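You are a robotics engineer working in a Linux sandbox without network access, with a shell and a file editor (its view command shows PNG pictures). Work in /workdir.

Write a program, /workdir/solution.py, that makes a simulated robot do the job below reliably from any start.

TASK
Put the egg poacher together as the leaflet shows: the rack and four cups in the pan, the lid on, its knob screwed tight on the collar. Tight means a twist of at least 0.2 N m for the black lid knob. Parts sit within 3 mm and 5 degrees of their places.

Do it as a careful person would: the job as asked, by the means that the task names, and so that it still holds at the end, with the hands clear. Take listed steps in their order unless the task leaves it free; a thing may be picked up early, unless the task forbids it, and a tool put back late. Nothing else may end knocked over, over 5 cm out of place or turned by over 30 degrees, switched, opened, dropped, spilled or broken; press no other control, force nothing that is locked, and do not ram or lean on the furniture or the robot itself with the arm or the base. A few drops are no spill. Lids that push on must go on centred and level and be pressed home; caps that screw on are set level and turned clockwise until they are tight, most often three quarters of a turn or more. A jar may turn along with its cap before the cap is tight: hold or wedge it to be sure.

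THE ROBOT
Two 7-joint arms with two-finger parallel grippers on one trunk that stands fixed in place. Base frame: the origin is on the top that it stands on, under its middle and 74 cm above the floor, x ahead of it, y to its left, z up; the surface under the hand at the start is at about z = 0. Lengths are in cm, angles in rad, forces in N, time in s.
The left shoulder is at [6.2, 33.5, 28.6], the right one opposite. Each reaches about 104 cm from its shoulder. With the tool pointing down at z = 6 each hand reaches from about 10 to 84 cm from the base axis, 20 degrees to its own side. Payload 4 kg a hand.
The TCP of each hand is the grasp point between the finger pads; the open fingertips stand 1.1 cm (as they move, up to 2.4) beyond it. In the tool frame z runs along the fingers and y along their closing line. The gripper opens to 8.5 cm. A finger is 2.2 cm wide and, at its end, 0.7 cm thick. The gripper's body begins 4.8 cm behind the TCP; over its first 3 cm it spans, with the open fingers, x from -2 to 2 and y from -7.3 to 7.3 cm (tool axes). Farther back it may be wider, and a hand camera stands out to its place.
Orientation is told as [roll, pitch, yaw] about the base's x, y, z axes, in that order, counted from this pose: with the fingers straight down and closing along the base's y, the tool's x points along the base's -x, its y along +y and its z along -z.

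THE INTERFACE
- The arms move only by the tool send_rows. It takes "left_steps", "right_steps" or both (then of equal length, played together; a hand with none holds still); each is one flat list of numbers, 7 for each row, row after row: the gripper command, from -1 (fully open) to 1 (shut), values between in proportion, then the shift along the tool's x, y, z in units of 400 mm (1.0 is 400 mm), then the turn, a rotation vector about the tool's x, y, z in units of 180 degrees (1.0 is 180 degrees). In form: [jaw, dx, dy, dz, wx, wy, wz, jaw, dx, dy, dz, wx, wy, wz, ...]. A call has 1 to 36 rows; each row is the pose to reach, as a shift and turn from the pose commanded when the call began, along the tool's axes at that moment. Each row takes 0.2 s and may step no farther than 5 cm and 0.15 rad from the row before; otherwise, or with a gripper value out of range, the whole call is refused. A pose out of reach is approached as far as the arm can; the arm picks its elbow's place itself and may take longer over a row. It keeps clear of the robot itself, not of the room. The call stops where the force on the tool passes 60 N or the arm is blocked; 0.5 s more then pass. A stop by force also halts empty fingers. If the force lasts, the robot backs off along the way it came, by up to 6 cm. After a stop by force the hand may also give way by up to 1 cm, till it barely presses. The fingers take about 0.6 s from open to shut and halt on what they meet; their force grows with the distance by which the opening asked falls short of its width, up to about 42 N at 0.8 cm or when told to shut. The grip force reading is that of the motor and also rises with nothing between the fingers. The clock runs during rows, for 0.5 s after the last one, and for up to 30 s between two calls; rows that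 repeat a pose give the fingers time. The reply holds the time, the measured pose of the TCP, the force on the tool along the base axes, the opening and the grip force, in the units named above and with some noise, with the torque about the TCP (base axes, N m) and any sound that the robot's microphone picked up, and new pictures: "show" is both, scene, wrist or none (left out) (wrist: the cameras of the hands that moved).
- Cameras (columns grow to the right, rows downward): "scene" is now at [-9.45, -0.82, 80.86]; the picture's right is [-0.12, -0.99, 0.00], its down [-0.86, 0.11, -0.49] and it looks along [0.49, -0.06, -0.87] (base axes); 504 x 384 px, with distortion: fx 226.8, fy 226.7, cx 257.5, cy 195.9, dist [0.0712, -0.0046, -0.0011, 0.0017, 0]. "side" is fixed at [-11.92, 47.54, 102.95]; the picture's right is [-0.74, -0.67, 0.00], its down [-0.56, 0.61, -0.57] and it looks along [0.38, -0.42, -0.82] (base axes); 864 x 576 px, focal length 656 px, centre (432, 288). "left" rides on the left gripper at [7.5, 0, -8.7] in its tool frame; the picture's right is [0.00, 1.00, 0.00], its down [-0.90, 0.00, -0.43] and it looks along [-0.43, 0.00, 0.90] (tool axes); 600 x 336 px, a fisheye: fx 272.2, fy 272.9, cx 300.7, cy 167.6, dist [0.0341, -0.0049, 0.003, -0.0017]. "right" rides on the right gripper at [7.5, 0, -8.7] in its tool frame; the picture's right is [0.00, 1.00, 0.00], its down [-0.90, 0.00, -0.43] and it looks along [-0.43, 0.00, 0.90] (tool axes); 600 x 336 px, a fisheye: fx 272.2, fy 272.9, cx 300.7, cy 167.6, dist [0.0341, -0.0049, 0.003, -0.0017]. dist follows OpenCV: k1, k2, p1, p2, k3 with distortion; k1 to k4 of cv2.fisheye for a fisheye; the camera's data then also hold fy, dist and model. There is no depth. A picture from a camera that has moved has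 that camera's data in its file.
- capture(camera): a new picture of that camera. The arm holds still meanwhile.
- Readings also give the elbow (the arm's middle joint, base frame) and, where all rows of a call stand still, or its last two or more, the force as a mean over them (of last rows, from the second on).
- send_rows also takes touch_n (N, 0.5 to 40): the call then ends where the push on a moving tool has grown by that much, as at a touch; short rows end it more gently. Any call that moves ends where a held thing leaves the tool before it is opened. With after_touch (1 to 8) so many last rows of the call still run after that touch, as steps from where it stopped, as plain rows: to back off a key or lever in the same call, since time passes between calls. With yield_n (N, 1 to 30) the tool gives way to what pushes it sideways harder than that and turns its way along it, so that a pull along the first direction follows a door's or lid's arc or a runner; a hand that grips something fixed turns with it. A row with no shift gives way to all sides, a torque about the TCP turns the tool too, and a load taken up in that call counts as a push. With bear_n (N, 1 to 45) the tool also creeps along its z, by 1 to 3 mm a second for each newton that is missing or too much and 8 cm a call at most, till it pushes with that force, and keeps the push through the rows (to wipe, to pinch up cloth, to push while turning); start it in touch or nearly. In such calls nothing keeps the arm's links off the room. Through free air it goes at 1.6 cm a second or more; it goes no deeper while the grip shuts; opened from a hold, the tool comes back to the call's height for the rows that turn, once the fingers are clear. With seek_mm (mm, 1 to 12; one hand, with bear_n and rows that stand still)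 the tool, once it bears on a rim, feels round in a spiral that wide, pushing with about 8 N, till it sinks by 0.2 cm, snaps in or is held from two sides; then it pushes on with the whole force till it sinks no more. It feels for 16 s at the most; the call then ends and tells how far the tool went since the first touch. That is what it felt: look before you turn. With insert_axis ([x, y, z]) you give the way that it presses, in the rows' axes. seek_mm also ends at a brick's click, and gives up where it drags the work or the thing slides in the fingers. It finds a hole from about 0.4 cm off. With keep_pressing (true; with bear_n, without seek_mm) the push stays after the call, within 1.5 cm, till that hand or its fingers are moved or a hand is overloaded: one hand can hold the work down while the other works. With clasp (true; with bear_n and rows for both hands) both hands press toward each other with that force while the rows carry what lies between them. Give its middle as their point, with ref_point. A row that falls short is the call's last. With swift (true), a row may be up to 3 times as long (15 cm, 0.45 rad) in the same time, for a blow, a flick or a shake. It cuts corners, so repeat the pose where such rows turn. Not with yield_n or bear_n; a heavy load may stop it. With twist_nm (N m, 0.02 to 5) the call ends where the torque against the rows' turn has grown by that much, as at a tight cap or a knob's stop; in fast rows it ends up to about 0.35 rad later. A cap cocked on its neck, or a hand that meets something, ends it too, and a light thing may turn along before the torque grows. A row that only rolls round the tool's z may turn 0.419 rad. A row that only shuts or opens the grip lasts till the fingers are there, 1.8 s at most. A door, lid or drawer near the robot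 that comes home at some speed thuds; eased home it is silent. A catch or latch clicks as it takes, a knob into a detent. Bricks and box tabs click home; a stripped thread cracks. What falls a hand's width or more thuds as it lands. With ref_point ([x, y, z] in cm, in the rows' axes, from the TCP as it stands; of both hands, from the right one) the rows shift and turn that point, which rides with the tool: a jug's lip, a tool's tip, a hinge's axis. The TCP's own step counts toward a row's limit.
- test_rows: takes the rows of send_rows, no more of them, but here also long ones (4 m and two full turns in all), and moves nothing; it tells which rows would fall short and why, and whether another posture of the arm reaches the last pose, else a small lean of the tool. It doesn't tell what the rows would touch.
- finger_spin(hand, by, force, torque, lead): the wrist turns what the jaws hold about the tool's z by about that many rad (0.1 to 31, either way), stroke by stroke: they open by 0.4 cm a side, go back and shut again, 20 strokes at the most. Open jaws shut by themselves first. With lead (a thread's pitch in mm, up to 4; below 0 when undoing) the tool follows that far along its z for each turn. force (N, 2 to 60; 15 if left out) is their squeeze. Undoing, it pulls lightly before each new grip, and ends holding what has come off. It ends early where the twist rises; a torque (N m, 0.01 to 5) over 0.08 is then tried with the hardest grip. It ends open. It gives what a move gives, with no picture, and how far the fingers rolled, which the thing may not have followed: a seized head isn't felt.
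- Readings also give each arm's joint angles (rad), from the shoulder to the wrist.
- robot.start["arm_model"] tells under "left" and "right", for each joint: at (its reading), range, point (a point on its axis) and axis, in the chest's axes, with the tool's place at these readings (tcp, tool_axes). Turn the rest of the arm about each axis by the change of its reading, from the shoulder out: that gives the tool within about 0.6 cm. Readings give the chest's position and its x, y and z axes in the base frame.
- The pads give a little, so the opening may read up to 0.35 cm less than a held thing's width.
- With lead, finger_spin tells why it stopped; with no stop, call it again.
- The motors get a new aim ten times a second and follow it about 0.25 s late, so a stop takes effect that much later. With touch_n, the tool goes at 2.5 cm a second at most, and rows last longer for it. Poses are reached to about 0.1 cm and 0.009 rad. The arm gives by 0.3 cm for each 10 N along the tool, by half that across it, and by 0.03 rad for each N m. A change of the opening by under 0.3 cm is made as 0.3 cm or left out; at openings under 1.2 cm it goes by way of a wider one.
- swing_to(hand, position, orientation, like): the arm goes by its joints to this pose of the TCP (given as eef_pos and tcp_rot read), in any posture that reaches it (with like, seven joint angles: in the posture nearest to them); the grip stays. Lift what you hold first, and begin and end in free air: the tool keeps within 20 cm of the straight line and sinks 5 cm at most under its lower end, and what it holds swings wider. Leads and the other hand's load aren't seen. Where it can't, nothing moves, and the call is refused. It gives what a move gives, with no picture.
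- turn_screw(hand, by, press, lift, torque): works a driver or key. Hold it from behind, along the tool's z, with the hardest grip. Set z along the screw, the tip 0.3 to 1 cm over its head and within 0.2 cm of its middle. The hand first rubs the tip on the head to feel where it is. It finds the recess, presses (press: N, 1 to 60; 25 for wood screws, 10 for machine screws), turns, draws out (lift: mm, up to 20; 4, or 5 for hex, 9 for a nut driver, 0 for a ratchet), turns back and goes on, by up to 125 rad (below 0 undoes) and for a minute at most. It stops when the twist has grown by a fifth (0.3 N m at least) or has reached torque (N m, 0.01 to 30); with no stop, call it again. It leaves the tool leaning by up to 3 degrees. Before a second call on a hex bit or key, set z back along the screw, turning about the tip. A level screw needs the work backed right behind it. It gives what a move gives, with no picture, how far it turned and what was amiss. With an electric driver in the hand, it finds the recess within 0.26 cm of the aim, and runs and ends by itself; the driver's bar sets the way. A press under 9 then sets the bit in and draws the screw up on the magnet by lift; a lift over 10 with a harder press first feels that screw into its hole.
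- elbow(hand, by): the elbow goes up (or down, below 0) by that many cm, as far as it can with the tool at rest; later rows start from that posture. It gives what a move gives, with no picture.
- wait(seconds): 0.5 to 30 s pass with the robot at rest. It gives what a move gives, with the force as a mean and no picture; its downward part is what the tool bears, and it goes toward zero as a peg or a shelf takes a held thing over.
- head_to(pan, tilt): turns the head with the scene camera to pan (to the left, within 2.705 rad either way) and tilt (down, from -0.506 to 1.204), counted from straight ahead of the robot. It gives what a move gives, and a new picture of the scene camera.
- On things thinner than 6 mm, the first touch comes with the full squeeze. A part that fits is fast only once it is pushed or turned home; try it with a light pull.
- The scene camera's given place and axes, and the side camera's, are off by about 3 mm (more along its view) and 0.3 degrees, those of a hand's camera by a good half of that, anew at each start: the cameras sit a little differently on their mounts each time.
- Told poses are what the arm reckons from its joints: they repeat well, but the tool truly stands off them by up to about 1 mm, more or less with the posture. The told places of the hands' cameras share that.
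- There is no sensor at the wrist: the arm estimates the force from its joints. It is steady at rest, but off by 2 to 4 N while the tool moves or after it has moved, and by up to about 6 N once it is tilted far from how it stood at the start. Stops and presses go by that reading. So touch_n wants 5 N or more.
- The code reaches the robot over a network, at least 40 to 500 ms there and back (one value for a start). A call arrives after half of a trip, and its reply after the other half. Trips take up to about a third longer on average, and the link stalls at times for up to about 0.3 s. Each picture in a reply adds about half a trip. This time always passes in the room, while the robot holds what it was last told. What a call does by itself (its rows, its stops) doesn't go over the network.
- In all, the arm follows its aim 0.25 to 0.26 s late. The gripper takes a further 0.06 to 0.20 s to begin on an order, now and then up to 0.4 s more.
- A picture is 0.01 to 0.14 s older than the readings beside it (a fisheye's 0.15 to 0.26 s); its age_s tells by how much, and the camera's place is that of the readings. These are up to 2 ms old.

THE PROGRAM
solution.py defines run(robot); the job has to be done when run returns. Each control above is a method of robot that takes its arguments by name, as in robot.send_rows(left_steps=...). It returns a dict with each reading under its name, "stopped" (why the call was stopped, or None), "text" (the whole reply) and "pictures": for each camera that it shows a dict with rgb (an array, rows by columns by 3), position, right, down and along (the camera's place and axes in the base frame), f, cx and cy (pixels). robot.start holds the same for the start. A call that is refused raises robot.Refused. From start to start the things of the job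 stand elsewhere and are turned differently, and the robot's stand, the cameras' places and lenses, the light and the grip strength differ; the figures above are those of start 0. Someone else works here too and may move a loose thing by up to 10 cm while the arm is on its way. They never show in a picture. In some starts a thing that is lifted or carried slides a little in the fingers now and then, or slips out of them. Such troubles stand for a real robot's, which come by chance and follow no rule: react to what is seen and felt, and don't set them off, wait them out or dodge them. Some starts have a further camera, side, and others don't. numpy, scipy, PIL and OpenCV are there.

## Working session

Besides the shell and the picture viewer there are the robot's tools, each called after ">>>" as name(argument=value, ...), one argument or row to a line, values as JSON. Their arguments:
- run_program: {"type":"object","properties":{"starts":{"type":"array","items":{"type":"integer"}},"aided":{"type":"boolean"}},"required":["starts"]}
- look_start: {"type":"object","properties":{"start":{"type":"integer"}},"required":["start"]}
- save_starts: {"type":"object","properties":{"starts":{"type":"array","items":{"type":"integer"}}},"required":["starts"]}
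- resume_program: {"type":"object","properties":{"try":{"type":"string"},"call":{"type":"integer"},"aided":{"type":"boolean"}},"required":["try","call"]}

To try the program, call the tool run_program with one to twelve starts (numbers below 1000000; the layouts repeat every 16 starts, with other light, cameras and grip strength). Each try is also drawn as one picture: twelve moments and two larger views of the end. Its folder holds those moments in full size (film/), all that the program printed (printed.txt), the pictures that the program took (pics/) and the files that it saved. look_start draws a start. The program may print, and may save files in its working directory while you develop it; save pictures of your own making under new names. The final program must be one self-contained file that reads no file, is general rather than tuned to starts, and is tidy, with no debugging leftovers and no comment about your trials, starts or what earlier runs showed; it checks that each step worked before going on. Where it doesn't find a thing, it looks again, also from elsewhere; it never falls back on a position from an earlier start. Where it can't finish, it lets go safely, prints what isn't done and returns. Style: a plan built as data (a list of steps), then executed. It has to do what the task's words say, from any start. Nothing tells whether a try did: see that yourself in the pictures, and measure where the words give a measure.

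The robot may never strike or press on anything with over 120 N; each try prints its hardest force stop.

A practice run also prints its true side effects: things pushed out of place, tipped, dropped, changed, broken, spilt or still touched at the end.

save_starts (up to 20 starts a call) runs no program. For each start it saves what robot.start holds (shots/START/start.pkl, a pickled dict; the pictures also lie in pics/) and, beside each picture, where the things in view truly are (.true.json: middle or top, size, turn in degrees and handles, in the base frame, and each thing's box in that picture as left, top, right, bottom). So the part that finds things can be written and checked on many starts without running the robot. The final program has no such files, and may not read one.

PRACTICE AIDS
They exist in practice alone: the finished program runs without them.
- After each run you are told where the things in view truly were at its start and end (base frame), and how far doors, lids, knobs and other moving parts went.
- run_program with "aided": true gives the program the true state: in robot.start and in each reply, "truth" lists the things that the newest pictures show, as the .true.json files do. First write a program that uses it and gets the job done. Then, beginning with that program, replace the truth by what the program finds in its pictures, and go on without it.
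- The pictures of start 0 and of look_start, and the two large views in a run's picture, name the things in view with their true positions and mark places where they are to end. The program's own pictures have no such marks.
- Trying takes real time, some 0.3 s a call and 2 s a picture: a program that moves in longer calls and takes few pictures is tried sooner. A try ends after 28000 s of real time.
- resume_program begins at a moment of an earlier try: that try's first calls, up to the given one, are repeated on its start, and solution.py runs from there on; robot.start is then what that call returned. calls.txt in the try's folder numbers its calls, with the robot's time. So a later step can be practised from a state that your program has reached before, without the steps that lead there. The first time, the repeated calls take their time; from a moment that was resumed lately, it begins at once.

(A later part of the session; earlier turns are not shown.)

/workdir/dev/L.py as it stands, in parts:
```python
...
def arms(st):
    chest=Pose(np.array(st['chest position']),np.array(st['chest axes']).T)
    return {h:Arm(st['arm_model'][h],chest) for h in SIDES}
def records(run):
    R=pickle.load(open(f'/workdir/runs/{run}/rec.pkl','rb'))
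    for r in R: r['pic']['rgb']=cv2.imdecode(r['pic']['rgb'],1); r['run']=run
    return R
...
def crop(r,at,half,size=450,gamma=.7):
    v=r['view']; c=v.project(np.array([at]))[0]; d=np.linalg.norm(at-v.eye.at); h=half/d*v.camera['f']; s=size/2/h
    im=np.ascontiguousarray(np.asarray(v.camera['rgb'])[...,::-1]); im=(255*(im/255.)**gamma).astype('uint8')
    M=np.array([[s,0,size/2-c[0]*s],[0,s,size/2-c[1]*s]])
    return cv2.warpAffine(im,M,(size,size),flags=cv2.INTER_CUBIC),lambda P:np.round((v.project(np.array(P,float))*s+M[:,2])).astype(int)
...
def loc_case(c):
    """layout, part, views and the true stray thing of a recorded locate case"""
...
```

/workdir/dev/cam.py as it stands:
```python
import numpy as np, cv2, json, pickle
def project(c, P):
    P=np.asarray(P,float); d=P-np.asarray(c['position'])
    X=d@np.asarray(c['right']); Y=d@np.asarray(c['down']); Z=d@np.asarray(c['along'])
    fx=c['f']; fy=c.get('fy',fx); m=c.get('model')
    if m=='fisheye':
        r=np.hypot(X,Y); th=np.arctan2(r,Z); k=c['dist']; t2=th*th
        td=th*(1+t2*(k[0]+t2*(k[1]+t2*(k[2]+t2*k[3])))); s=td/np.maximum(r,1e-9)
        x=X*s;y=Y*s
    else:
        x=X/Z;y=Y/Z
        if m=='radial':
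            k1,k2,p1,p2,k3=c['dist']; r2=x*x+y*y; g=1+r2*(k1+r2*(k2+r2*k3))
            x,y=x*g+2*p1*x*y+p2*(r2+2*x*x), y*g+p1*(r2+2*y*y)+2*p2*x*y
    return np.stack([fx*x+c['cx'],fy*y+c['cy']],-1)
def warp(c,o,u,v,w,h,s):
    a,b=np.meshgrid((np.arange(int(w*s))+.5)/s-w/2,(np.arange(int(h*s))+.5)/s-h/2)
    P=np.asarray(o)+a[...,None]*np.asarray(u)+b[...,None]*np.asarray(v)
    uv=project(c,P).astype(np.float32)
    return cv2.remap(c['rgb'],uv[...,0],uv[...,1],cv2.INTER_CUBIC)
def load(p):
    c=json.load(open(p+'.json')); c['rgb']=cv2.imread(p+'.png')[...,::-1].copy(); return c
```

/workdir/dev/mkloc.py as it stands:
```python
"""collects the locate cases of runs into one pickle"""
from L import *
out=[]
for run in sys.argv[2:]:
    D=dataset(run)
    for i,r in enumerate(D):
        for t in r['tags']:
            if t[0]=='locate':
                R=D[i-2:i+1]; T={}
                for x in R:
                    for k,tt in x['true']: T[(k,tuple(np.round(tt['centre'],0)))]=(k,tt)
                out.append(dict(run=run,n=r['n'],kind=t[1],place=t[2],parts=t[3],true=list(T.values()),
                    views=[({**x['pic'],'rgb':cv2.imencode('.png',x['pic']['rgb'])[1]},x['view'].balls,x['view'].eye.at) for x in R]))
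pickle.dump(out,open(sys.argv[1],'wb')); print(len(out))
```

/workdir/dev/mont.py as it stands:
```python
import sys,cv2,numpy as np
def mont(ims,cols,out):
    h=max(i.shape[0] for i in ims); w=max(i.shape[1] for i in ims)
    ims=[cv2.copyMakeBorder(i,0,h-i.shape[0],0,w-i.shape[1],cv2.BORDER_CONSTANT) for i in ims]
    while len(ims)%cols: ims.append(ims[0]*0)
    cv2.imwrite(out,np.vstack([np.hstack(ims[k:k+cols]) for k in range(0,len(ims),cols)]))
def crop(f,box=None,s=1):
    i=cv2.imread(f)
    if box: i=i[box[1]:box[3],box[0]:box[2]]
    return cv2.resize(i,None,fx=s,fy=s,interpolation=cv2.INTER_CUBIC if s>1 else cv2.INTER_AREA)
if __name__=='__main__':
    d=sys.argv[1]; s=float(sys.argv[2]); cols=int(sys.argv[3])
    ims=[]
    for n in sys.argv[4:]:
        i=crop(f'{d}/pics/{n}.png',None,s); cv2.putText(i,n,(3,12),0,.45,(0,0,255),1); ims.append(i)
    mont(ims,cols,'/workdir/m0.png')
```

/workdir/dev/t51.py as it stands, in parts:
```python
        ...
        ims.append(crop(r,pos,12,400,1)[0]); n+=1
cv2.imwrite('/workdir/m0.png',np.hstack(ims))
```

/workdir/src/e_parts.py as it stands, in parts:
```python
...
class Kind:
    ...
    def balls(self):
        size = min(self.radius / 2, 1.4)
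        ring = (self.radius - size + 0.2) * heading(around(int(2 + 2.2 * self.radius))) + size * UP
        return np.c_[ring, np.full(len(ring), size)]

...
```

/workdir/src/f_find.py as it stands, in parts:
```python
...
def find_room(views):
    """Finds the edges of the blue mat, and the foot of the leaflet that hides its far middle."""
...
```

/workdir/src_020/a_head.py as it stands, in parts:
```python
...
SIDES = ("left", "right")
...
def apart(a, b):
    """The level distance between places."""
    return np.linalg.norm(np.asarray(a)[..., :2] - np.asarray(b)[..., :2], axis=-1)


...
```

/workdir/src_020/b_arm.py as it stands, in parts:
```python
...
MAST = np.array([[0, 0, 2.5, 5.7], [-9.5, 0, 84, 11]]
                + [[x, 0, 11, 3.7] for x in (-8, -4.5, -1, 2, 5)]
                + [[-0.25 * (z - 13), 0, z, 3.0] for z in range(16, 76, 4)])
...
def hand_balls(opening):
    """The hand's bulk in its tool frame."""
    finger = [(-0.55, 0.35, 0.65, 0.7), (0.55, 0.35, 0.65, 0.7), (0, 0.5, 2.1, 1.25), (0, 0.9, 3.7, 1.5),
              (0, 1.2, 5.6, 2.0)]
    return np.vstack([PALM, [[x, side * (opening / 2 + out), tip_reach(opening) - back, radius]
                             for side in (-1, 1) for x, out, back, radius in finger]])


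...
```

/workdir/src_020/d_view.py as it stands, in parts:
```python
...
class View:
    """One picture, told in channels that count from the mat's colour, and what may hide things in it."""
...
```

>>> run_program(
  starts=[128,129,130,131,132,133,134,135,136,137,138,139],
  aided=true,
)

```text
start 128: the program ran to its end; ended at 632 s after 302 calls; force stops 0; side effects: none; picture: runs/021_start128/film.png
truly, at the start (base frame, cm): poacher pan middle [38.8, -15.4, 2.8], turned 89.0 degrees; poacher rack middle [46.3, 29.9, 1.4], turned 144.0 degrees; poaching cup middle [39.5, 6.2, 2.3], turned 22.0 degrees; poaching cup middle [11.2, 9.3, 2.3], turned 80.0 degrees; poaching cup middle [18.5, 24.5, 2.3], turned 46.0 degrees; poaching cup middle [11.2, -17.4, 2.3], turned 110.0 degrees; glass poacher lid middle [52.2, -46.9, 3.3], turned -74.0 degrees; steel lid collar middle [16.5, -30.0, 0.5], turned -70.0 degrees; black lid knob middle [29.8, -38.3, 1.4], turned 166.0 degrees; egg poacher leaflet middle [65.6, -10.1, 13.3], turned -88.0 degrees
truly, at the end (base frame, cm): poacher pan middle [38.8, -15.4, 2.8], turned 89.0 degrees; poacher rack middle [38.8, -15.4, 5.8], turned 89.0 degrees; poaching cup middle [42.5, -19.2, 4.4], turned -46.0 degrees; poaching cup middle [35.1, -11.5, 4.4], turned 135.0 degrees; poaching cup middle [42.8, -11.7, 4.4], turned 44.0 degrees; poaching cup middle [35.0, -19.0, 4.4], turned -136.0 degrees; glass poacher lid middle [38.8, -15.3, 8.2], turned -89.0 degrees; steel lid collar middle [38.7, -15.3, 9.8], turned -5.0 degrees; black lid knob middle [29.8, -38.3, 1.4], turned 166.0 degrees
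put the collar on the lid's stud: the collar slipped out of the fingers
put the collar on the lid's stud: the collar slipped out of the fingers
put the collar on the lid's stud: the collar slipped out of the fingers
The egg poacher is put together.
real s 934 sim 625.5

start 129: the program ran to its end; ended at 1180 s after 474 calls; force stops 0; side effects: none; picture: runs/021_start129/film.png
truly, at the start (base frame, cm): poacher pan middle [35.4, -20.6, 2.8], turned -90.0 degrees; poacher rack middle [42.6, 6.8, 1.4], turned -81.0 degrees; poaching cup middle [8.4, -12.0, 2.3], turned 35.0 degrees; poaching cup middle [24.5, 9.9, 2.3], turned -99.0 degrees; poaching cup middle [14.6, 22.8, 2.3], turned 0.0 degrees; poaching cup middle [18.9, -10.5, 2.3], turned -93.0 degrees; glass poacher lid middle [43.7, -51.3, 3.3], turned -86.0 degrees; steel lid collar middle [28.5, -38.9, 0.5], turned 169.0 degrees; black lid knob middle [13.9, -28.5, 1.4], turned -114.0 degrees; egg poacher leaflet middle [66.8, -20.6, 13.3], turned -90.0 degrees
truly, at the end (base frame, cm): poacher pan middle [35.4, -20.6, 2.8], turned -90.0 degrees; poacher rack middle [35.5, -20.6, 5.8], turned 180.0 degrees; poaching cup middle [39.3, -17.0, 4.4], turned 44.0 degrees; poaching cup middle [39.3, -24.3, 4.4], turned -45.0 degrees; poaching cup middle [31.7, -16.7, 4.4], turned 135.0 degrees; poaching cup middle [31.6, -24.4, 4.4], turned -135.0 degrees; glass poacher lid middle [35.3, -20.6, 8.2], turned -101.0 degrees; steel lid collar middle [34.1, -8.7, 0.5], turned -64.0 degrees; black lid knob middle [13.9, -28.5, 1.4], turned -114.0 degrees
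put the collar on the lid's stud: the collar slipped out of the fingers
put the collar on the lid's stud: the collar slipped out of the fingers
put the collar on the lid's stud: no arm can get there
put the collar on the lid's stud: the collar is not where it was
put the collar on the lid's stud: no arm can get there
put the collar on the lid's stud: no arm can get there
put the collar on the lid's stud: no arm can get there
put the collar on the lid's stud: no arm can get there
put the collar on the lid's stud: no arm can get there
put the collar on the lid's stud: no arm can get there
put the collar on the lid's stud: no arm can get there
put the collar on the lid's stud: no arm can get there
Not done: put the collar on the lid's stud
real s 1951 sim 1157.0

start 130: the program ran to its end; ended at 1090 s after 498 calls; force stops 0; side effects: none; picture: runs/021_start130/film.png
truly, at the start (base frame, cm): poacher pan middle [39.9, -9.7, 2.8], turned -178.0 degrees; poacher rack middle [44.4, 13.9, 1.4], turned -90.0 degrees; poaching cup middle [15.8, -2.0, 2.3], turned 6.0 degrees; poaching cup middle [7.6, 15.8, 2.3], turned 51.0 degrees; poaching cup middle [27.2, 31.2, 2.3], turned -17.0 degrees; poaching cup middle [26.7, -31.1, 2.3], turned -6.0 degrees; glass poacher lid middle [44.6, -42.6, 3.3], turned -92.0 degrees; steel lid collar middle [16.8, -38.7, 0.5], turned 94.0 degrees; black lid knob middle [16.3, -27.8, 1.4], turned -69.0 degrees; egg poacher leaflet middle [66.8, -10.6, 13.3], turned -90.0 degrees
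truly, at the end (base frame, cm): poacher pan middle [39.9, -9.7, 2.8], turned -178.0 degrees; poacher rack middle [40.0, -9.7, 5.8], turned -177.0 degrees; poaching cup middle [36.5, -13.8, 4.4], turned -132.0 degrees; poaching cup middle [36.1, -6.3, 4.4], turned 137.0 degrees; poaching cup middle [43.9, -13.4, 4.4], turned -43.0 degrees; poaching cup middle [43.6, -6.0, 4.4], turned 47.0 degrees; glass poacher lid middle [40.0, -9.5, 8.2], turned -104.0 degrees; steel lid collar middle [39.9, -9.6, 9.8], turned 51.0 degrees; black lid knob middle [16.3, -27.8, 1.4], turned -69.0 degrees
put the collar on the lid's stud: the collar slipped out of the fingers
put the collar on the lid's stud: the collar is not where it was
put the collar on the lid's stud: the collar is not where it was
put the collar on the lid's stud: the collar is not where it was
put the collar on the lid's stud: the collar slipped out of the fingers
put the collar on the lid's stud: the collar slipped out of the fingers
The egg poacher is put together.
real s 1900 sim 1086.7

start 131: the program ran to its end; ended at 1038 s after 472 calls; force stops 0; side effects: none; picture: runs/021_start131/film.png
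truly, at the start (base frame, cm): poacher pan middle [38.0, -16.7, 2.8], turned -178.0 degrees; poacher rack middle [43.6, 10.9, 1.4], turned -79.0 degrees; poaching cup middle [24.3, 2.3, 2.3], turned 2.0 degrees; poaching cup middle [14.7, 15.7, 2.3], turned -105.0 degrees; poaching cup middle [16.5, 27.7, 2.3], turned -65.0 degrees; poaching cup middle [14.5, -19.2, 2.3], turned -77.0 degrees; glass poacher lid middle [43.0, -43.4, 3.3], turned -95.0 degrees; steel lid collar middle [32.2, -60.0, 0.5], turned -128.0 degrees; black lid knob middle [19.1, -52.1, 1.4], turned -104.0 degrees; egg poacher leaflet middle [66.8, -15.6, 13.3], turned -90.0 degrees
truly, at the end (base frame, cm): poacher pan middle [38.0, -16.7, 2.8], turned -178.0 degrees; poacher rack middle [38.1, -16.7, 5.8], turned -88.0 degrees; poaching cup middle [41.9, -20.4, 4.4], turned -43.0 degrees; poaching cup middle [34.3, -20.7, 4.4], turned -133.0 degrees; poaching cup middle [41.7, -12.8, 4.4], turned 48.0 degrees; poaching cup middle [34.1, -13.0, 4.4], turned 138.0 degrees; glass poacher lid middle [38.0, -16.7, 8.2], turned -93.0 degrees; steel lid collar middle [42.1, -15.2, 9.6], turned -168.0 degrees; black lid knob middle [19.1, -52.1, 1.4], turned -104.0 degrees
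put the collar on the lid's stud: the collar slipped out of the fingers
put the collar on the lid's stud: the collar slipped out of the fingers
put the collar on the lid's stud: the collar slipped out of the fingers
put the collar on the lid's stud: the collar slipped out of the fingers
put the collar on the lid's stud: the collar is not where it was
put the collar on the lid's stud: the collar slipped out of the fingers
put the collar on the lid's stud: no arm can get there
put the collar on the lid's stud: no arm can get there
put the collar on the lid's stud: no arm can get there
put the collar on the lid's stud: no arm can get there
put the collar on the lid's stud: no arm can get there
put the collar on the lid's stud: no arm can get there
Not done: put the collar on the lid's stud
real s 1906 sim 1038.0

start 132: the program ran to its end; ended at 1190 s after 489 calls; force stops 0; side effects: none; picture: runs/021_start132/film.png
truly, at the start (base frame, cm): poacher pan middle [35.4, 9.4, 2.8], turned -90.0 degrees; poacher rack middle [43.4, 36.9, 1.4], turned -70.0 degrees; poaching cup middle [15.6, 22.4, 2.3], turned -7.0 degrees; poaching cup middle [21.5, 38.2, 2.3], turned 54.0 degrees; poaching cup middle [15.9, 57.4, 2.3], turned -65.0 degrees; poaching cup middle [17.4, -1.5, 2.3], turned -31.0 degrees; glass poacher lid middle [47.9, -30.6, 3.3], turned -151.0 degrees; steel lid collar middle [16.6, -14.0, 0.5], turned 17.0 degrees; black lid knob middle [29.4, -25.0, 1.4], turned 51.0 degrees; egg poacher leaflet middle [66.8, 9.4, 13.3], turned -90.0 degrees
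truly, at the end (base frame, cm): poacher pan middle [35.4, 9.4, 2.8], turned -90.0 degrees; poacher rack middle [35.4, 9.4, 5.8], turned -90.0 degrees; poaching cup middle [31.6, 5.5, 4.4], turned -134.0 degrees; poaching cup middle [31.5, 13.1, 4.4], turned 135.0 degrees; poaching cup middle [39.2, 5.6, 4.4], turned -45.0 degrees; poaching cup middle [39.3, 13.2, 4.4], turned 45.0 degrees; glass poacher lid middle [35.4, 9.5, 8.2], turned -31.0 degrees; steel lid collar middle [35.4, 9.4, 9.8], turned 60.0 degrees; black lid knob middle [29.4, -25.0, 1.4], turned 51.0 degrees
set cup 3 into the rack: the cup has been moved
put the collar on the lid's stud: the collar slipped out of the fingers
put the collar on the lid's stud: the collar slipped out of the fingers
put the collar on the lid's stud: the collar slipped out of the fingers
The egg poacher is put together.
real s 1894 sim 1185.7

start 133: the program ran to its end; ended at 830 s after 394 calls; force stops 0; side effects: none; picture: runs/021_start133/film.png
truly, at the start (base frame, cm): poacher pan middle [38.9, 9.6, 2.8], turned -89.0 degrees; poacher rack middle [44.9, 46.1, 1.4], turned 177.0 degrees; poaching cup middle [8.5, 15.0, 2.3], turned 108.0 degrees; poaching cup middle [17.8, 35.8, 2.3], turned 118.0 degrees; poaching cup middle [26.4, 60.7, 2.3], turned 42.0 degrees; poaching cup middle [16.5, -2.2, 2.3], turned 145.0 degrees; glass poacher lid middle [38.0, -18.7, 3.3], turned -88.0 degrees; steel lid collar middle [21.7, -19.2, 0.5], turned -119.0 degrees; black lid knob middle [35.4, -34.4, 1.4], turned -108.0 degrees; egg poacher leaflet middle [66.6, 6.1, 13.3], turned -91.0 degrees
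truly, at the end (base frame, cm): poacher pan middle [38.9, 9.6, 2.8], turned -89.0 degrees; poacher rack middle [38.9, 9.6, 5.8], turned -179.0 degrees; poaching cup middle [35.1, 13.3, 4.4], turned 136.0 degrees; poaching cup middle [42.9, 5.8, 4.4], turned -44.0 degrees; poaching cup middle [42.7, 13.6, 4.4], turned 45.0 degrees; poaching cup middle [35.2, 5.8, 4.4], turned -135.0 degrees; glass poacher lid middle [39.0, 9.7, 8.2], turned -134.0 degrees; steel lid collar middle [40.5, -3.9, 0.5], turned -168.0 degrees; black lid knob middle [35.4, -34.4, 1.4], turned -108.0 degrees
set cup 1 into the rack: the cup slipped out of the fingers
put the collar on the lid's stud: the collar slipped out of the fingers
put the collar on the lid's stud: the collar slipped out of the fingers
put the collar on the lid's stud: no arm can get there
put the collar on the lid's stud: no arm can get there
put the collar on the lid's stud: no arm can get there
put the collar on the lid's stud: no arm can get there
put the collar on the lid's stud: no arm can get there
put the collar on the lid's stud: no arm can get there
put the collar on the lid's stud: no arm can get there
put the collar on the lid's stud: no arm can get there
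put the collar on the lid's stud: the collar is not where it was
put the collar on the lid's stud: no arm can get there
Not done: put the collar on the lid's stud
real s 1362 sim 807.4

start 134: the program ran to its end; ended at 1096 s after 509 calls; force stops 0; side effects: none; picture: runs/021_start134/film.png
truly, at the start (base frame, cm): poacher pan middle [35.4, 4.4, 2.8], turned -90.0 degrees; poacher rack middle [43.4, 31.9, 1.4], turned -70.0 degrees; poaching cup middle [22.6, 24.5, 2.3], turned -9.0 degrees; poaching cup middle [16.1, 8.9, 2.3], turned 20.0 degrees; poaching cup middle [20.0, 38.0, 2.3], turned -162.0 degrees; poaching cup middle [9.7, -19.0, 2.3], turned -117.0 degrees; glass poacher lid middle [36.3, -37.3, 3.3], turned 167.0 degrees; steel lid collar middle [25.0, -15.7, 0.5], turned -9.0 degrees; black lid knob middle [10.9, 0.6, 1.4], turned 2.0 degrees; egg poacher leaflet middle [66.8, 4.4, 13.3], turned -90.0 degrees
truly, at the end (base frame, cm): poacher pan middle [35.4, 4.4, 2.8], turned -90.0 degrees; poacher rack middle [35.5, 4.5, 5.8], turned -90.0 degrees; poaching cup middle [39.2, 8.4, 4.4], turned 46.0 degrees; poaching cup middle [39.2, 0.7, 4.4], turned -45.0 degrees; poaching cup middle [31.6, 8.1, 4.4], turned 136.0 degrees; poaching cup middle [31.7, 0.6, 4.4], turned -135.0 degrees; glass poacher lid middle [35.5, 4.5, 8.2], turned 167.0 degrees; steel lid collar middle [35.5, 4.6, 9.8], turned -156.0 degrees; black lid knob middle [10.9, 0.6, 1.4], turned 2.0 degrees
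put the collar on the lid's stud: the collar slipped out of the fingers
put the collar on the lid's stud: the collar slipped out of the fingers
put the collar on the lid's stud: the fingers did not close on the collar
put the collar on the lid's stud: the collar slipped out of the fingers
The egg poacher is put together.
real s 1872 sim 1092.0

start 135: the program ran to its end; ended at 816 s after 392 calls; force stops 0; side effects: none; picture: runs/021_start135/film.png
truly, at the start (base frame, cm): poacher pan middle [30.4, -0.6, 2.8], turned -90.0 degrees; poacher rack middle [39.2, 30.5, 1.4], turned -78.0 degrees; poaching cup middle [11.7, -6.5, 2.3], turned -156.0 degrees; poaching cup middle [21.0, 19.8, 2.3], turned 29.0 degrees; poaching cup middle [19.6, 36.4, 2.3], turned -3.0 degrees; poaching cup middle [12.9, -20.1, 2.3], turned 133.0 degrees; glass poacher lid middle [37.8, -30.7, 3.3], turned -91.0 degrees; steel lid collar middle [19.0, -37.6, 0.5], turned -96.0 degrees; black lid knob middle [23.2, -19.0, 1.4], turned -20.0 degrees; egg poacher leaflet middle [61.8, -0.6, 13.3], turned -90.0 degrees
truly, at the end (base frame, cm): poacher pan middle [30.4, -0.6, 2.8], turned -90.0 degrees; poacher rack middle [30.5, -0.6, 5.8], turned -90.0 degrees; poaching cup middle [34.3, -4.4, 4.4], turned -45.0 degrees; poaching cup middle [34.4, 3.2, 4.4], turned 45.0 degrees; poaching cup middle [26.6, -4.4, 4.4], turned -135.0 degrees; poaching cup middle [26.6, 3.1, 4.4], turned 135.0 degrees; glass poacher lid middle [30.4, -0.5, 8.2], turned 43.0 degrees; steel lid collar middle [30.4, -0.5, 9.8], turned 81.0 degrees; black lid knob middle [23.2, -19.0, 1.4], turned -20.0 degrees
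set cup 3 into the rack: the cup has been moved
set cup 4 into the rack: the cup came to rest +0.7 cm off its seat's height
put the collar on the lid's stud: the collar slipped out of the fingers
put the collar on the lid's stud: the collar slipped out of the fingers
put the collar on the lid's stud: the collar slipped out of the fingers
The egg poacher is put together.
real s 1250 sim 810.1

start 136: the program ran to its end; ended at 1294 s after 592 calls; force stops 0; side effects: none; picture: runs/021_start136/film.png
truly, at the start (base frame, cm): poacher pan middle [35.6, -0.1, 2.8], turned -91.0 degrees; poacher rack middle [48.9, 31.8, 1.4], turned 3.0 degrees; poaching cup middle [13.3, 7.0, 2.3], turned 51.0 degrees; poaching cup middle [22.7, 22.4, 2.3], turned -137.0 degrees; poaching cup middle [27.3, 38.0, 2.3], turned -31.0 degrees; poaching cup middle [14.1, -10.5, 2.3], turned 17.0 degrees; glass poacher lid middle [43.8, -27.5, 3.3], turned -87.0 degrees; steel lid collar middle [21.6, -29.2, 0.5], turned 80.0 degrees; black lid knob middle [45.4, -46.1, 1.4], turned -38.0 degrees; egg poacher leaflet middle [66.4, -1.2, 13.3], turned -90.0 degrees
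truly, at the end (base frame, cm): poacher pan middle [35.6, -0.1, 2.8], turned -91.0 degrees; poacher rack middle [35.7, -0.2, 5.8], turned -1.0 degrees; poaching cup middle [39.3, -3.8, 4.4], turned -45.0 degrees; poaching cup middle [31.9, -3.8, 4.4], turned -135.0 degrees; poaching cup middle [32.0, 3.7, 4.4], turned 134.0 degrees; poaching cup middle [39.6, 3.5, 4.4], turned 44.0 degrees; glass poacher lid middle [35.6, -0.1, 8.2], turned -27.0 degrees; steel lid collar middle [35.1, 11.9, 2.0], turned -15.0 degrees; black lid knob middle [45.4, -46.1, 1.4], turned -38.0 degrees
set cup 1 into the rack: the cup has been moved
put the collar on the lid's stud: the collar slipped out of the fingers
put the collar on the lid's stud: the collar slipped out of the fingers
put the collar on the lid's stud: the fingers did not close on the collar
put the collar on the lid's stud: the fingers did not close on the collar
put the collar on the lid's stud: the fingers did not close on the collar
put the collar on the lid's stud: the fingers did not close on the collar
put the collar on the lid's stud: the fingers did not close on the collar
put the collar on the lid's stud: the fingers did not close on the collar
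put the collar on the lid's stud: the fingers did not close on the collar
put the collar on the lid's stud: the fingers did not close on the collar
put the collar on the lid's stud: the fingers did not close on the collar
put the collar on the lid's stud: the fingers did not close on the collar
Not done: put the collar on the lid's stud
real s 2154 sim 1259.5

start 137: the program ran to its end; ended at 1239 s after 510 calls; force stops 0; side effects: none; picture: runs/021_start137/film.png
truly, at the start (base frame, cm): poacher pan middle [38.4, -7.8, 2.8], turned -84.0 degrees; poacher rack middle [46.4, 31.8, 1.4], turned 136.0 degrees; poaching cup middle [17.7, -3.3, 2.3], turned 26.0 degrees; poaching cup middle [10.3, 7.2, 2.3], turned -98.0 degrees; poaching cup middle [14.1, 21.4, 2.3], turned 172.0 degrees; poaching cup middle [16.8, -21.7, 2.3], turned -25.0 degrees; glass poacher lid middle [39.3, -42.1, 3.3], turned -83.0 degrees; steel lid collar middle [23.2, -36.5, 0.5], turned -23.0 degrees; black lid knob middle [19.7, -45.1, 1.4], turned 52.0 degrees; egg poacher leaflet middle [65.3, -13.4, 13.3], turned -86.0 degrees
truly, at the end (base frame, cm): poacher pan middle [38.4, -7.8, 2.8], turned -84.0 degrees; poacher rack middle [38.5, -7.8, 5.8], turned 6.0 degrees; poaching cup middle [42.6, -11.2, 4.4], turned -38.0 degrees; poaching cup middle [35.1, -11.9, 4.4], turned -130.0 degrees; poaching cup middle [34.2, -4.4, 4.4], turned 141.0 degrees; poaching cup middle [41.9, -3.7, 4.4], turned 50.0 degrees; glass poacher lid middle [38.5, -7.8, 8.2], turned -42.0 degrees; steel lid collar middle [38.5, -7.9, 9.8], turned -69.0 degrees; black lid knob middle [19.7, -45.1, 1.4], turned 52.0 degrees
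set the rack into the pan: the rack has been moved
set cup 1 into the rack: the cup slipped out of the fingers
put the collar on the lid's stud: the collar slipped out of the fingers
put the collar on the lid's stud: the collar slipped out of the fingers
put the collar on the lid's stud: the collar slipped out of the fingers
The egg poacher is put together.
real s 1903 sim 1234.8

start 138: the program ran to its end; ended at 2580 s after 866 calls; force stops 0; side effects: none; picture: runs/021_start138/film.png
truly, at the start (base frame, cm): poacher pan middle [35.4, -10.6, 2.8], turned -90.0 degrees; poacher rack middle [43.4, 16.9, 1.4], turned -70.0 degrees; poaching cup middle [18.6, 4.4, 2.3], turned -38.0 degrees; poaching cup middle [22.2, 17.7, 2.3], turned 42.0 degrees; poaching cup middle [21.7, 30.4, 2.3], turned -58.0 degrees; poaching cup middle [27.0, -33.4, 2.3], turned 8.0 degrees; glass poacher lid middle [44.4, -37.1, 3.3], turned -179.0 degrees; steel lid collar middle [14.2, -19.7, 0.5], turned -46.0 degrees; black lid knob middle [16.0, -27.3, 1.4], turned 76.0 degrees; egg poacher leaflet middle [67.2, -11.5, 13.3], turned -90.0 degrees
truly, at the end (base frame, cm): poacher pan middle [35.4, -10.6, 2.8], turned -90.0 degrees; poacher rack middle [35.4, -10.6, 5.8], turned -90.0 degrees; poaching cup middle [31.7, -14.4, 4.4], turned -135.0 degrees; poaching cup middle [39.2, -14.5, 4.4], turned -45.0 degrees; poaching cup middle [31.6, -6.9, 4.4], turned 135.0 degrees; poaching cup middle [39.2, -6.9, 4.4], turned 45.0 degrees; glass poacher lid middle [35.2, -10.7, 8.2], turned -91.0 degrees; steel lid collar middle [25.2, 8.2, 2.0], turned -100.0 degrees; black lid knob middle [16.0, -27.3, 1.4], turned 76.0 degrees
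put the collar on the lid's stud: the collar slipped out of the fingers
put the collar on the lid's stud: the collar slipped out of the fingers
put the collar on the lid's stud: the fingers met something on their way to the collar
put the collar on the lid's stud: the fingers did not close on the collar
put the collar on the lid's stud: the fingers did not close on the collar
put the collar on the lid's stud: the collar slipped out of the fingers
put the collar on the lid's stud: the fingers did not close on the collar
put the collar on the lid's stud: the fingers did not close on the collar
put the collar on the lid's stud: the fingers met something on their way to the collar
put the collar on the lid's stud: the fingers did not close on the collar
put the collar on the lid's stud: the fingers did not close on the collar
put the collar on the lid's stud: the fingers did not close on the collar
Not done: put the collar on the lid's stud
real s 3379 sim 2548.5

start 139: the program ran to its end; ended at 984 s after 463 calls; force stops 0; side effects: none; picture: runs/021_start139/film.png
truly, at the start (base frame, cm): poacher pan middle [30.4, -15.6, 2.8], turned -90.0 degrees; poacher rack middle [38.6, 14.4, 1.4], turned -77.0 degrees; poaching cup middle [5.8, -14.1, 2.3], turned -101.0 degrees; poaching cup middle [18.4, 9.2, 2.3], turned -16.0 degrees; poaching cup middle [2.8, 12.6, 2.3], turned -171.0 degrees; poaching cup middle [17.7, -39.0, 2.3], turned 159.0 degrees; glass poacher lid middle [38.1, -46.4, 3.3], turned -103.0 degrees; steel lid collar middle [16.0, -48.9, 0.5], turned 17.0 degrees; black lid knob middle [24.3, -62.4, 1.4], turned -179.0 degrees; egg poacher leaflet middle [61.8, -15.6, 13.3], turned -90.0 degrees
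truly, at the end (base frame, cm): poacher pan middle [30.4, -15.6, 2.8], turned -90.0 degrees; poacher rack middle [30.5, -15.6, 5.8], turned -91.0 degrees; poaching cup middle [26.6, -19.4, 4.4], turned -135.0 degrees; poaching cup middle [34.2, -19.4, 4.4], turned -45.0 degrees; poaching cup middle [26.7, -11.8, 4.4], turned 135.0 degrees; poaching cup middle [34.3, -11.9, 4.4], turned 44.0 degrees; glass poacher lid middle [30.4, -15.5, 8.2], turned -102.0 degrees; steel lid collar middle [30.3, -15.5, 9.8], turned 105.0 degrees; black lid knob middle [24.3, -62.4, 1.4], turned -179.0 degrees
put the lid on: the lid has been moved
put the collar on the lid's stud: the collar slipped out of the fingers
put the collar on the lid's stud: the collar slipped out of the fingers
put the collar on the lid's stud: the collar slipped out of the fingers
put the collar on the lid's stud: the collar slipped out of the fingers
The egg poacher is put together.
real s 1784 sim 980.4
```

```bash
cd /workdir/runs; cat ../dev/slips.py | head -30; for r in 021_start131 021_start138; do echo == $r; grep -n "locate collar\|SETBACK\|DROPPING\|took collar" $r/log.txt | cut -c1-175 | tail -n +3 | head -48; done
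```

```text
import sys,re
for d in sys.argv[1:]:
    L=open(d+'/log.txt').read().split('\n')
    for i,l in enumerate(L):
        if 'slipped' in l:
            kind=l.split()[3]
            m=re.match(r'(\d+) (\S+) (\w+) (\w) (\S+) .*?\[(.*?)\].*? w (\S+) (\S+)',L[i-1])
            j=max(k for k in range(i) if L[k].startswith('    track '+kind)); t0=float(next(x for x in L[j:] if x[:1].isdigit()).split()[1])
            nxt=next((x for x in L[i:] if x.startswith('    track '+kind)),'')
            n=re.search(r'true \[(.*?)\].*?/ (\S+)',nxt)
            gz=[re.search(r'belief-true \[(.*?)\].*moved \[(.*?)\]',x) for x in L[j:i] if 'gauge' in x]
            print(d[-7:],kind,'call',m[1],m[3],'at',m[6],'g',m[8],'dt %.0f'%(float(m[2])-t0),'slid',[round(float(g[1].split()[2])-float(g[2].split()[2]),2) for g in gz if g],'-> landed',n and (n[1],n[2]))
== 021_start131
195:    locate collar near [ 38.3  -50.55   0.  ] support 1.00 mid [ 35.93 -65.17   0.45] tilt/yaw [179.  77.] true ([35.8, -65.2, 0.5], 180, 110.0)
203:    took collar grip 4.0 reads 4.2 32.4 lean 0.87 tilt 3.13
207:!!!!! SETBACK the collar slipped out of the fingers
217:    locate collar near [ 35.45 -35.9    0.  ] support 0.95 mid [ 28.22 -25.77   0.46] tilt/yaw [ 179. -108.] true ([28.2, -25.7, 0.5], 180, 20.0)
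227:    took collar grip 4.0 reads 4.03 32.8 lean 1.02 tilt 3.12
234:!!!!! SETBACK the collar slipped out of the fingers
242:    locate collar near [24.5   0.31  0.  ] support 1.00 mid [26.87 -2.21  0.45] tilt/yaw [ 0. 95.] true ([26.8, -2.2, 0.5], 0, -143.0)
252:    took collar grip 4.0 reads 4.17 32.4 lean 0.00 tilt 0.00
256:    DROPPING collar over [ 32.11 -23.41  15.41]
258:!!!!! SETBACK the collar slipped out of the fingers
268:    locate collar near [ 32.13 -23.39   0.  ] support 0.51 mid [ 37.85 -16.41   9.1 ] tilt/yaw [41. 65.] true ([17.0, -41.8, 0.5], 180, 179.0)
273:    locate collar near [ 17.  -42.5   0. ] support 1.00 mid [ 17.05 -41.85   0.59] tilt/yaw [  4. 177.] true ([17.0, -41.8, 0.5], 180, 179.0)
279:!!!!! SETBACK the collar is not where it was
288:    locate collar near [ 17.03 -41.84   0.  ] support 1.00 mid [ 16.99 -41.84   0.54] tilt/yaw [  2. 165.] true ([17.0, -41.8, 0.5], 180, 179.0)
299:    took collar grip 4.0 reads 4.03 31.4 lean 0.15 tilt 0.00
303:    DROPPING collar over [ 42.04 -15.26  15.45]
305:!!!!! SETBACK the collar slipped out of the fingers
312:    locate collar near [ 42.01 -15.28   0.  ] support 0.75 mid [ 42.08 -15.2    9.52] tilt/yaw [14. 87.] true ([42.1, -15.2, 9.6], 175, -168.0)
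314:!!!!! SETBACK no arm can get there
320:    locate collar near [ 42.01 -15.28   0.  ] support 0.73 mid [ 42.1  -15.27   9.55] tilt/yaw [ 12. 119.] true ([42.1, -15.2, 9.6], 175, -168.0)
322:!!!!! SETBACK no arm can get there
327:    locate collar near [ 42.01 -15.28   0.  ] support 0.76 mid [ 42.11 -15.27   9.51] tilt/yaw [ 14. 167.] true ([42.1, -15.2, 9.6], 175, -168.0)
329:!!!!! SETBACK no arm can get there
335:    locate collar near [ 42.01 -15.28   0.  ] support 0.70 mid [ 42.17 -15.26   9.57] tilt/yaw [10. 86.] true ([42.1, -15.2, 9.6], 175, -168.0)
337:!!!!! SETBACK no arm can get there
342:    locate collar near [ 42.01 -15.28   0.  ] support 0.75 mid [ 42.09 -15.25   9.51] tilt/yaw [ 15. 130.] true ([42.1, -15.2, 9.6], 175, -168.0)
344:!!!!! SETBACK no arm can get there
351:    locate collar near [ 42.01 -15.28   0.  ] support 0.75 mid [ 42.11 -15.26   9.57] tilt/yaw [12. 63.] true ([42.1, -15.2, 9.6], 175, -168.0)
353:!!!!! SETBACK no arm can get there
== 021_start138
195:!!!!! SETBACK the collar slipped out of the fingers
203:    locate collar near [37.9  -7.02  0.  ] support 0.97 mid [37.84 -6.89  9.47] tilt/yaw [  4. 129.] true ([37.8, -6.9, 9.6], 5, -29.0)
211:    took collar grip 4.0 reads 4.0 34.5 lean 0.16 tilt 0.07
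233:    locate collar near [36.03 15.08 -0.13] support 1.00 mid [36.09 15.09  0.45] tilt/yaw [   0. -111.] true ([36.0, 15.1, 0.5], 0, -3.0)
242:    took collar grip 4.0 reads 4.03 34.7 lean 0.00 tilt 0.00
246:    DROPPING collar over [38.21 -3.63 15.45]
248:!!!!! SETBACK the collar slipped out of the fingers
254:    locate collar near [38.21 -3.6   0.  ] support 0.45 mid [ 35.21 -10.61   8.89] tilt/yaw [  15. -149.] true ([46.4, 15.3, 2.0], 90, 160.0)
260:    locate collar near [46. 15.  0.] support 0.53 mid [46.46 15.47  1.98] tilt/yaw [111. -16.] true ([46.4, 15.3, 2.0], 90, 160.0)
266:    locate collar near [59. 11.  0.] support 0.38 mid [56.1   5.12  1.85] tilt/yaw [121. -60.] true ([46.4, 15.3, 2.0], 90, 160.0)
271:    locate collar near [ 35.24 -10.62   4.9 ] support 0.56 mid [ 33.79 -10.62   9.01] tilt/yaw [ 5. 26.] true ([46.4, 15.3, 2.0], 90, 160.0)
277:!!!!! SETBACK the fingers met something on their way to the collar
285:    locate collar near [ 33.75 -10.64   8.56] support 0.38 mid [ 36.23 -10.66  10.16] tilt/yaw [ 2. -1.] true ([46.4, 15.3, 2.0], 90, 160.0)
290:    locate collar near [46.5 15.   0. ] support 0.60 mid [56.06  5.33  1.75] tilt/yaw [126. 140.] true ([46.4, 15.3, 2.0], 90, 160.0)
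294:    locate collar near [59. 11.  0.] support 0.46 mid [56.73  3.19  2.03] tilt/yaw [105. -51.] true ([46.4, 15.3, 2.0], 90, 160.0)
302:!!!!! SETBACK the fingers did not close on the collar
310:    locate collar near [56.42  5.33  2.01] support 0.75 mid [46.11 16.22  2.11] tilt/yaw [  82. -143.] true ([46.4, 15.3, 2.0], 90, 160.0)
317:    locate collar near [46. 15.  0.] support 0.51 mid [46.45 15.48  1.98] tilt/yaw [111. 156.] true ([46.4, 15.3, 2.0], 90, 160.0)
321:    locate collar near [59. 11.  0.] support 0.33 mid [56.43  3.44  1.91] tilt/yaw [116.  70.] true ([46.4, 15.3, 2.0], 90, 160.0)
327:    locate collar near [ 35.24 -10.66   4.9 ] support 0.49 mid [ 35.42 -10.77   8.9 ] tilt/yaw [ 15. 164.] true ([46.4, 15.3, 2.0], 90, 160.0)
333:    locate collar near [ 26.  -20.5   0. ] support 0.40 mid [ 32.51 -13.43   9.55] tilt/yaw [  7. -79.] true ([46.4, 15.3, 2.0], 90, 160.0)
338:    locate collar near [ 59.5 -33.5   0. ] support 0.44 mid [ 56.45 -23.86   1.92] tilt/yaw [ 116. -102.] true ([46.4, 15.3, 2.0], 90, 160.0)
362:!!!!! SETBACK the fingers did not close on the collar
369:    locate collar near [45.92 15.82  2.05] support 1.00 mid [46.05 13.39  0.48] tilt/yaw [  1. -70.] true ([45.9, 13.3, 0.5], 180, -63.0)
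378:    took collar grip 4.0 reads 4.19 34.7 lean 0.00 tilt 0.00
382:    DROPPING collar over [30.17 -8.09 15.43]
384:!!!!! SETBACK the collar slipped out of the fingers
390:    locate collar near [30.11 -8.11  0.  ] support 0.50 mid [ 35.46 -10.55   8.86] tilt/yaw [  3. 151.] true ([25.2, 8.2, 2.0], 90, -100.0)
396:    locate collar near [25.  9.  0.] support 0.51 mid [32.53 -0.5   9.62] tilt/yaw [ 45. -37.] true ([25.2, 8.2, 2.0], 90, -100.0)
401:    locate collar near [59. 11.  0.] support 0.35 mid [56.37  2.87  1.92] tilt/yaw [116. -53.] true ([25.2, 8.2, 2.0], 90, -100.0)
406:    locate collar near [ 35.58 -10.69   4.9 ] support 0.56 mid [ 35.43 -11.01   9.53] tilt/yaw [11. 26.] true ([25.2, 8.2, 2.0], 90, -100.0)
413:!!!!! SETBACK the fingers did not close on the collar
423:    locate collar near [ 35.37 -10.94   9.09] support 0.48 mid [ 35.07 -10.73   9.02] tilt/yaw [ 12. -98.] true ([25.2, 8.2, 2.0], 90, -100.0)
429:    locate collar near [25.  9.  0.] support 0.53 mid [31.74 -2.93  9.75] tilt/yaw [36. 68.] true ([25.2, 8.2, 2.0], 90, -100.0)
436:!!!!! SETBACK the fingers did not close on the collar
446:    locate collar near [31.55 -2.74  9.38] support 0.62 mid [ 35.38 -10.77   8.82] tilt/yaw [ 24. -94.] true ([25.2, 8.2, 2.0], 90, -100.0)
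452:    locate collar near [25.  9.  0.] support 0.63 mid [34.16 -0.57  6.21] tilt/yaw [ 51. -88.] true ([25.2, 8.2, 2.0], 90, -100.0)
458:    locate collar near [59.5 11.   0. ] support 0.33 mid [56.29  3.31  1.93] tilt/yaw [115. -72.] true ([25.2, 8.2, 2.0], 90, -100.0)
463:    locate collar near [ 35.41 -10.64   4.9 ] support 0.52 mid [ 35.44 -12.97   8.49] tilt/yaw [15. 33.] true ([25.2, 8.2, 2.0], 90, -100.0)
471:    locate collar near [ 26.5 -21.    0. ] support 0.51 mid [ 35.63 -11.61   9.29] tilt/yaw [51. 32.] true ([25.2, 8.2, 2.0], 90, -100.0)
493:!!!!! SETBACK the fingers met something on their way to the collar
501:    locate collar near [34.13 -0.22  5.92] support 0.38 mid [34.1  -3.09  8.46] tilt/yaw [15. 57.] true ([25.2, 8.2, 2.0], 90, -100.0)
507:    locate collar near [25.  9.  0.] support 0.53 mid [31.48 -3.18  8.65] tilt/yaw [ 24. -62.] true ([25.2, 8.2, 2.0], 90, -100.0)
512:    locate collar near [59. 11.  0.] support 0.43 mid [56.71  5.07  2.03] tilt/yaw [105. 103.] true ([25.2, 8.2, 2.0], 90, -100.0)
519:    locate collar near [ 35.15 -10.66   4.9 ] support 0.44 mid [ 35.32 -10.07   9.56] tilt/yaw [  3. -91.] true ([25.2, 8.2, 2.0], 90, -100.0)
527:!!!!! SETBACK the fingers did not close on the collar
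536:    locate collar near [31.41 -3.01  8.23] support 0.56 mid [ 35.41 -10.82   9.08] tilt/yaw [26. -6.] true ([25.2, 8.2, 2.0], 90, -100.0)
543:    locate collar near [25.  9.  0.] support 0.51 mid [32.55 -0.49  9.64] tilt/yaw [  45. -115.] true ([25.2, 8.2, 2.0], 90, -100.0)
```

```bash
cd /workdir/dev && export OMP_NUM_THREADS=1 OPENBLAS_NUM_THREADS=1 && (python3 mkloc.py loc21a.pkl 021_start12[89] 021_start128 021_start129 021_start130 021_start131 021_start132 021_start133 2>&1 | tail -1 ; ) ; (python3 mkloc.py loc21a.pkl 021_start128 021_start129 021_start130 021_start131 021_start132 021_start133 & python3 mkloc.py loc21b.pkl 021_start134 021_start135 021_start136 021_start137 021_start138 021_start139; wait)
cat > mkcollar.py <<'EOF'
"""all recorded collar hunts whose place is near the true collar, one per true pose and view set"""
from L import *
out=[]; rooms={}
for f in ('loc16','loc17','loc20a','loc20b','loc21a','loc21b'):
    for c in pickle.load(open(f+'.pkl','rb')):
        if c['kind']!='collar': continue
        T=[t for k,t in c['true'] if k=='collar']
        if not T or apart(T[0]['centre'],c['place'])>10: continue
        key=(c['run'],tuple(np.round(T[0]['centre'],0)),T[0]['tilt'])
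        if sum(o['key']==key for o in out)>=(3 if T[0]['tilt']>20 else 1): continue
        if c['run'] not in rooms:
            R=records(c['run']); A=arms(R[0]['state']); st=R[0]['state']; B=[MAST]
            for h in SIDES: B+=[A[h].base,*(b[0] for b in A[h].balls(np.array([st[h+'_joint angles']]),hand_balls(8.5)))]
            rooms[c['run']]=vars(find_room([View(r['pic'],np.vstack(B)) for r in R[:4] if r['n']==0]))
        c['key']=key; c['room']=rooms[c['run']]; out.append(c)
pickle.dump(out,open('collar.pkl','wb'))
print(' | '.join('%d %s %.1f %d'%(i,c['run'][-3:],c['key'][1][2],c['key'][2]) for i,c in enumerate(out)))
EOF
python3 mkcollar.py
```

```text
FileNotFoundError: [Errno 2] No such file or directory: '/workdir/runs/021_start12[89]/rec.pkl'
55
90
0 t20 10.0 5 | 1 t21 10.0 5 | 2 t25 10.0 0 | 3 t25 0.0 0 | 4 t28 0.0 0 | 5 t73 0.0 0 | 6 t76 0.0 180 | 7 t76 0.0 180 | 8 t76 10.0 180 | 9 t76 0.0 0 | 10 112 0.0 0 | 11 113 0.0 0 | 12 114 0.0 0 | 13 116 0.0 0 | 14 117 0.0 0 | 15 118 0.0 0 | 16 119 0.0 0 | 17 123 10.0 5 | 18 123 0.0 0 | 19 125 0.0 0 | 20 125 10.0 0 | 21 125 0.0 0 | 22 126 0.0 0 | 23 127 2.0 90 | 24 127 2.0 90 | 25 128 0.0 0 | 26 128 0.0 0 | 27 129 0.0 0 | 28 129 0.0 180 | 29 129 0.0 0 | 30 129 0.0 0 | 31 130 0.0 180 | 32 130 0.0 180 | 33 130 0.0 180 | 34 130 0.0 0 | 35 130 0.0 180 | 36 130 0.0 0 | 37 130 10.0 5 | 38 130 0.0 0 | 39 131 0.0 0 | 40 131 0.0 180 | 41 131 0.0 180 | 42 131 10.0 175 | 43 131 10.0 175 | 44 131 10.0 175 | 45 132 0.0 180 | 46 132 0.0 180 | 47 132 0.0 180 | 48 132 0.0 0 | 49 132 10.0 5 | 50 132 0.0 0 | 51 132 0.0 180 | 52 132 0.0 0 | 53 133 10.0 5 | 54 133 0.0 0 | 55 133 0.0 180 | 56 133 0.0 180 | 57 133 0.0 180 | 58 134 0.0 0 | 59 134 2.0 90 | 60 134 2.0 90 | 61 134 0.0 0 | 62 134 0.0 0 | 63 135 0.0 0 | 64 135 0.0 180 | 65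 135 0.0 0 | 66 135 0.0 180 | 67 135 0.0 0 | 68 136 10.0 5 | 69 136 0.0 0 | 70 136 2.0 105 | 71 137 10.0 5 | 72 137 0.0 0 | 73 137 10.0 5 | 74 137 10.0 5 | 75 138 10.0 5 | 76 138 0.0 0 | 77 138 2.0 90 | 78 138 2.0 90 | 79 138 2.0 90 | 80 138 0.0 180 | 81 138 2.0 90 | 82 138 2.0 90 | 83 138 2.0 90 | 84 139 0.0 0 | 85 139 0.0 180 | 86 139 0.0 0 | 87 139 0.0 180 | 88 139 0.0 0 | 89 139 0.0 180 | 90 139 0.0 0
```

```bash
cd /workdir/dev && cat > t55.py <<'EOF'
from L import *
C=pickle.load(open('collar.pkl','rb'))
rows=[]
ids=list(map(int,sys.argv[1:]))
for i in ids:
    lay,part,views,t=loc_case(C[i])
    row=[crop(dict(view=v),np.array(t['centre']),3.3,260,.8)[0] for v in views]
    cv2.putText(row[0],'%d t%d'%(i,t['tilt']),(3,18),0,.6,(0,0,255),2); rows.append(np.hstack(row))
cv2.imwrite('/workdir/m0.png',np.vstack([np.hstack(rows[i:i+2]) for i in range(0,len(rows),2)]))
EOF
python3 t55.py 39 41 34 31 37 42 59 77 81 70
```

```text
(no output)
```

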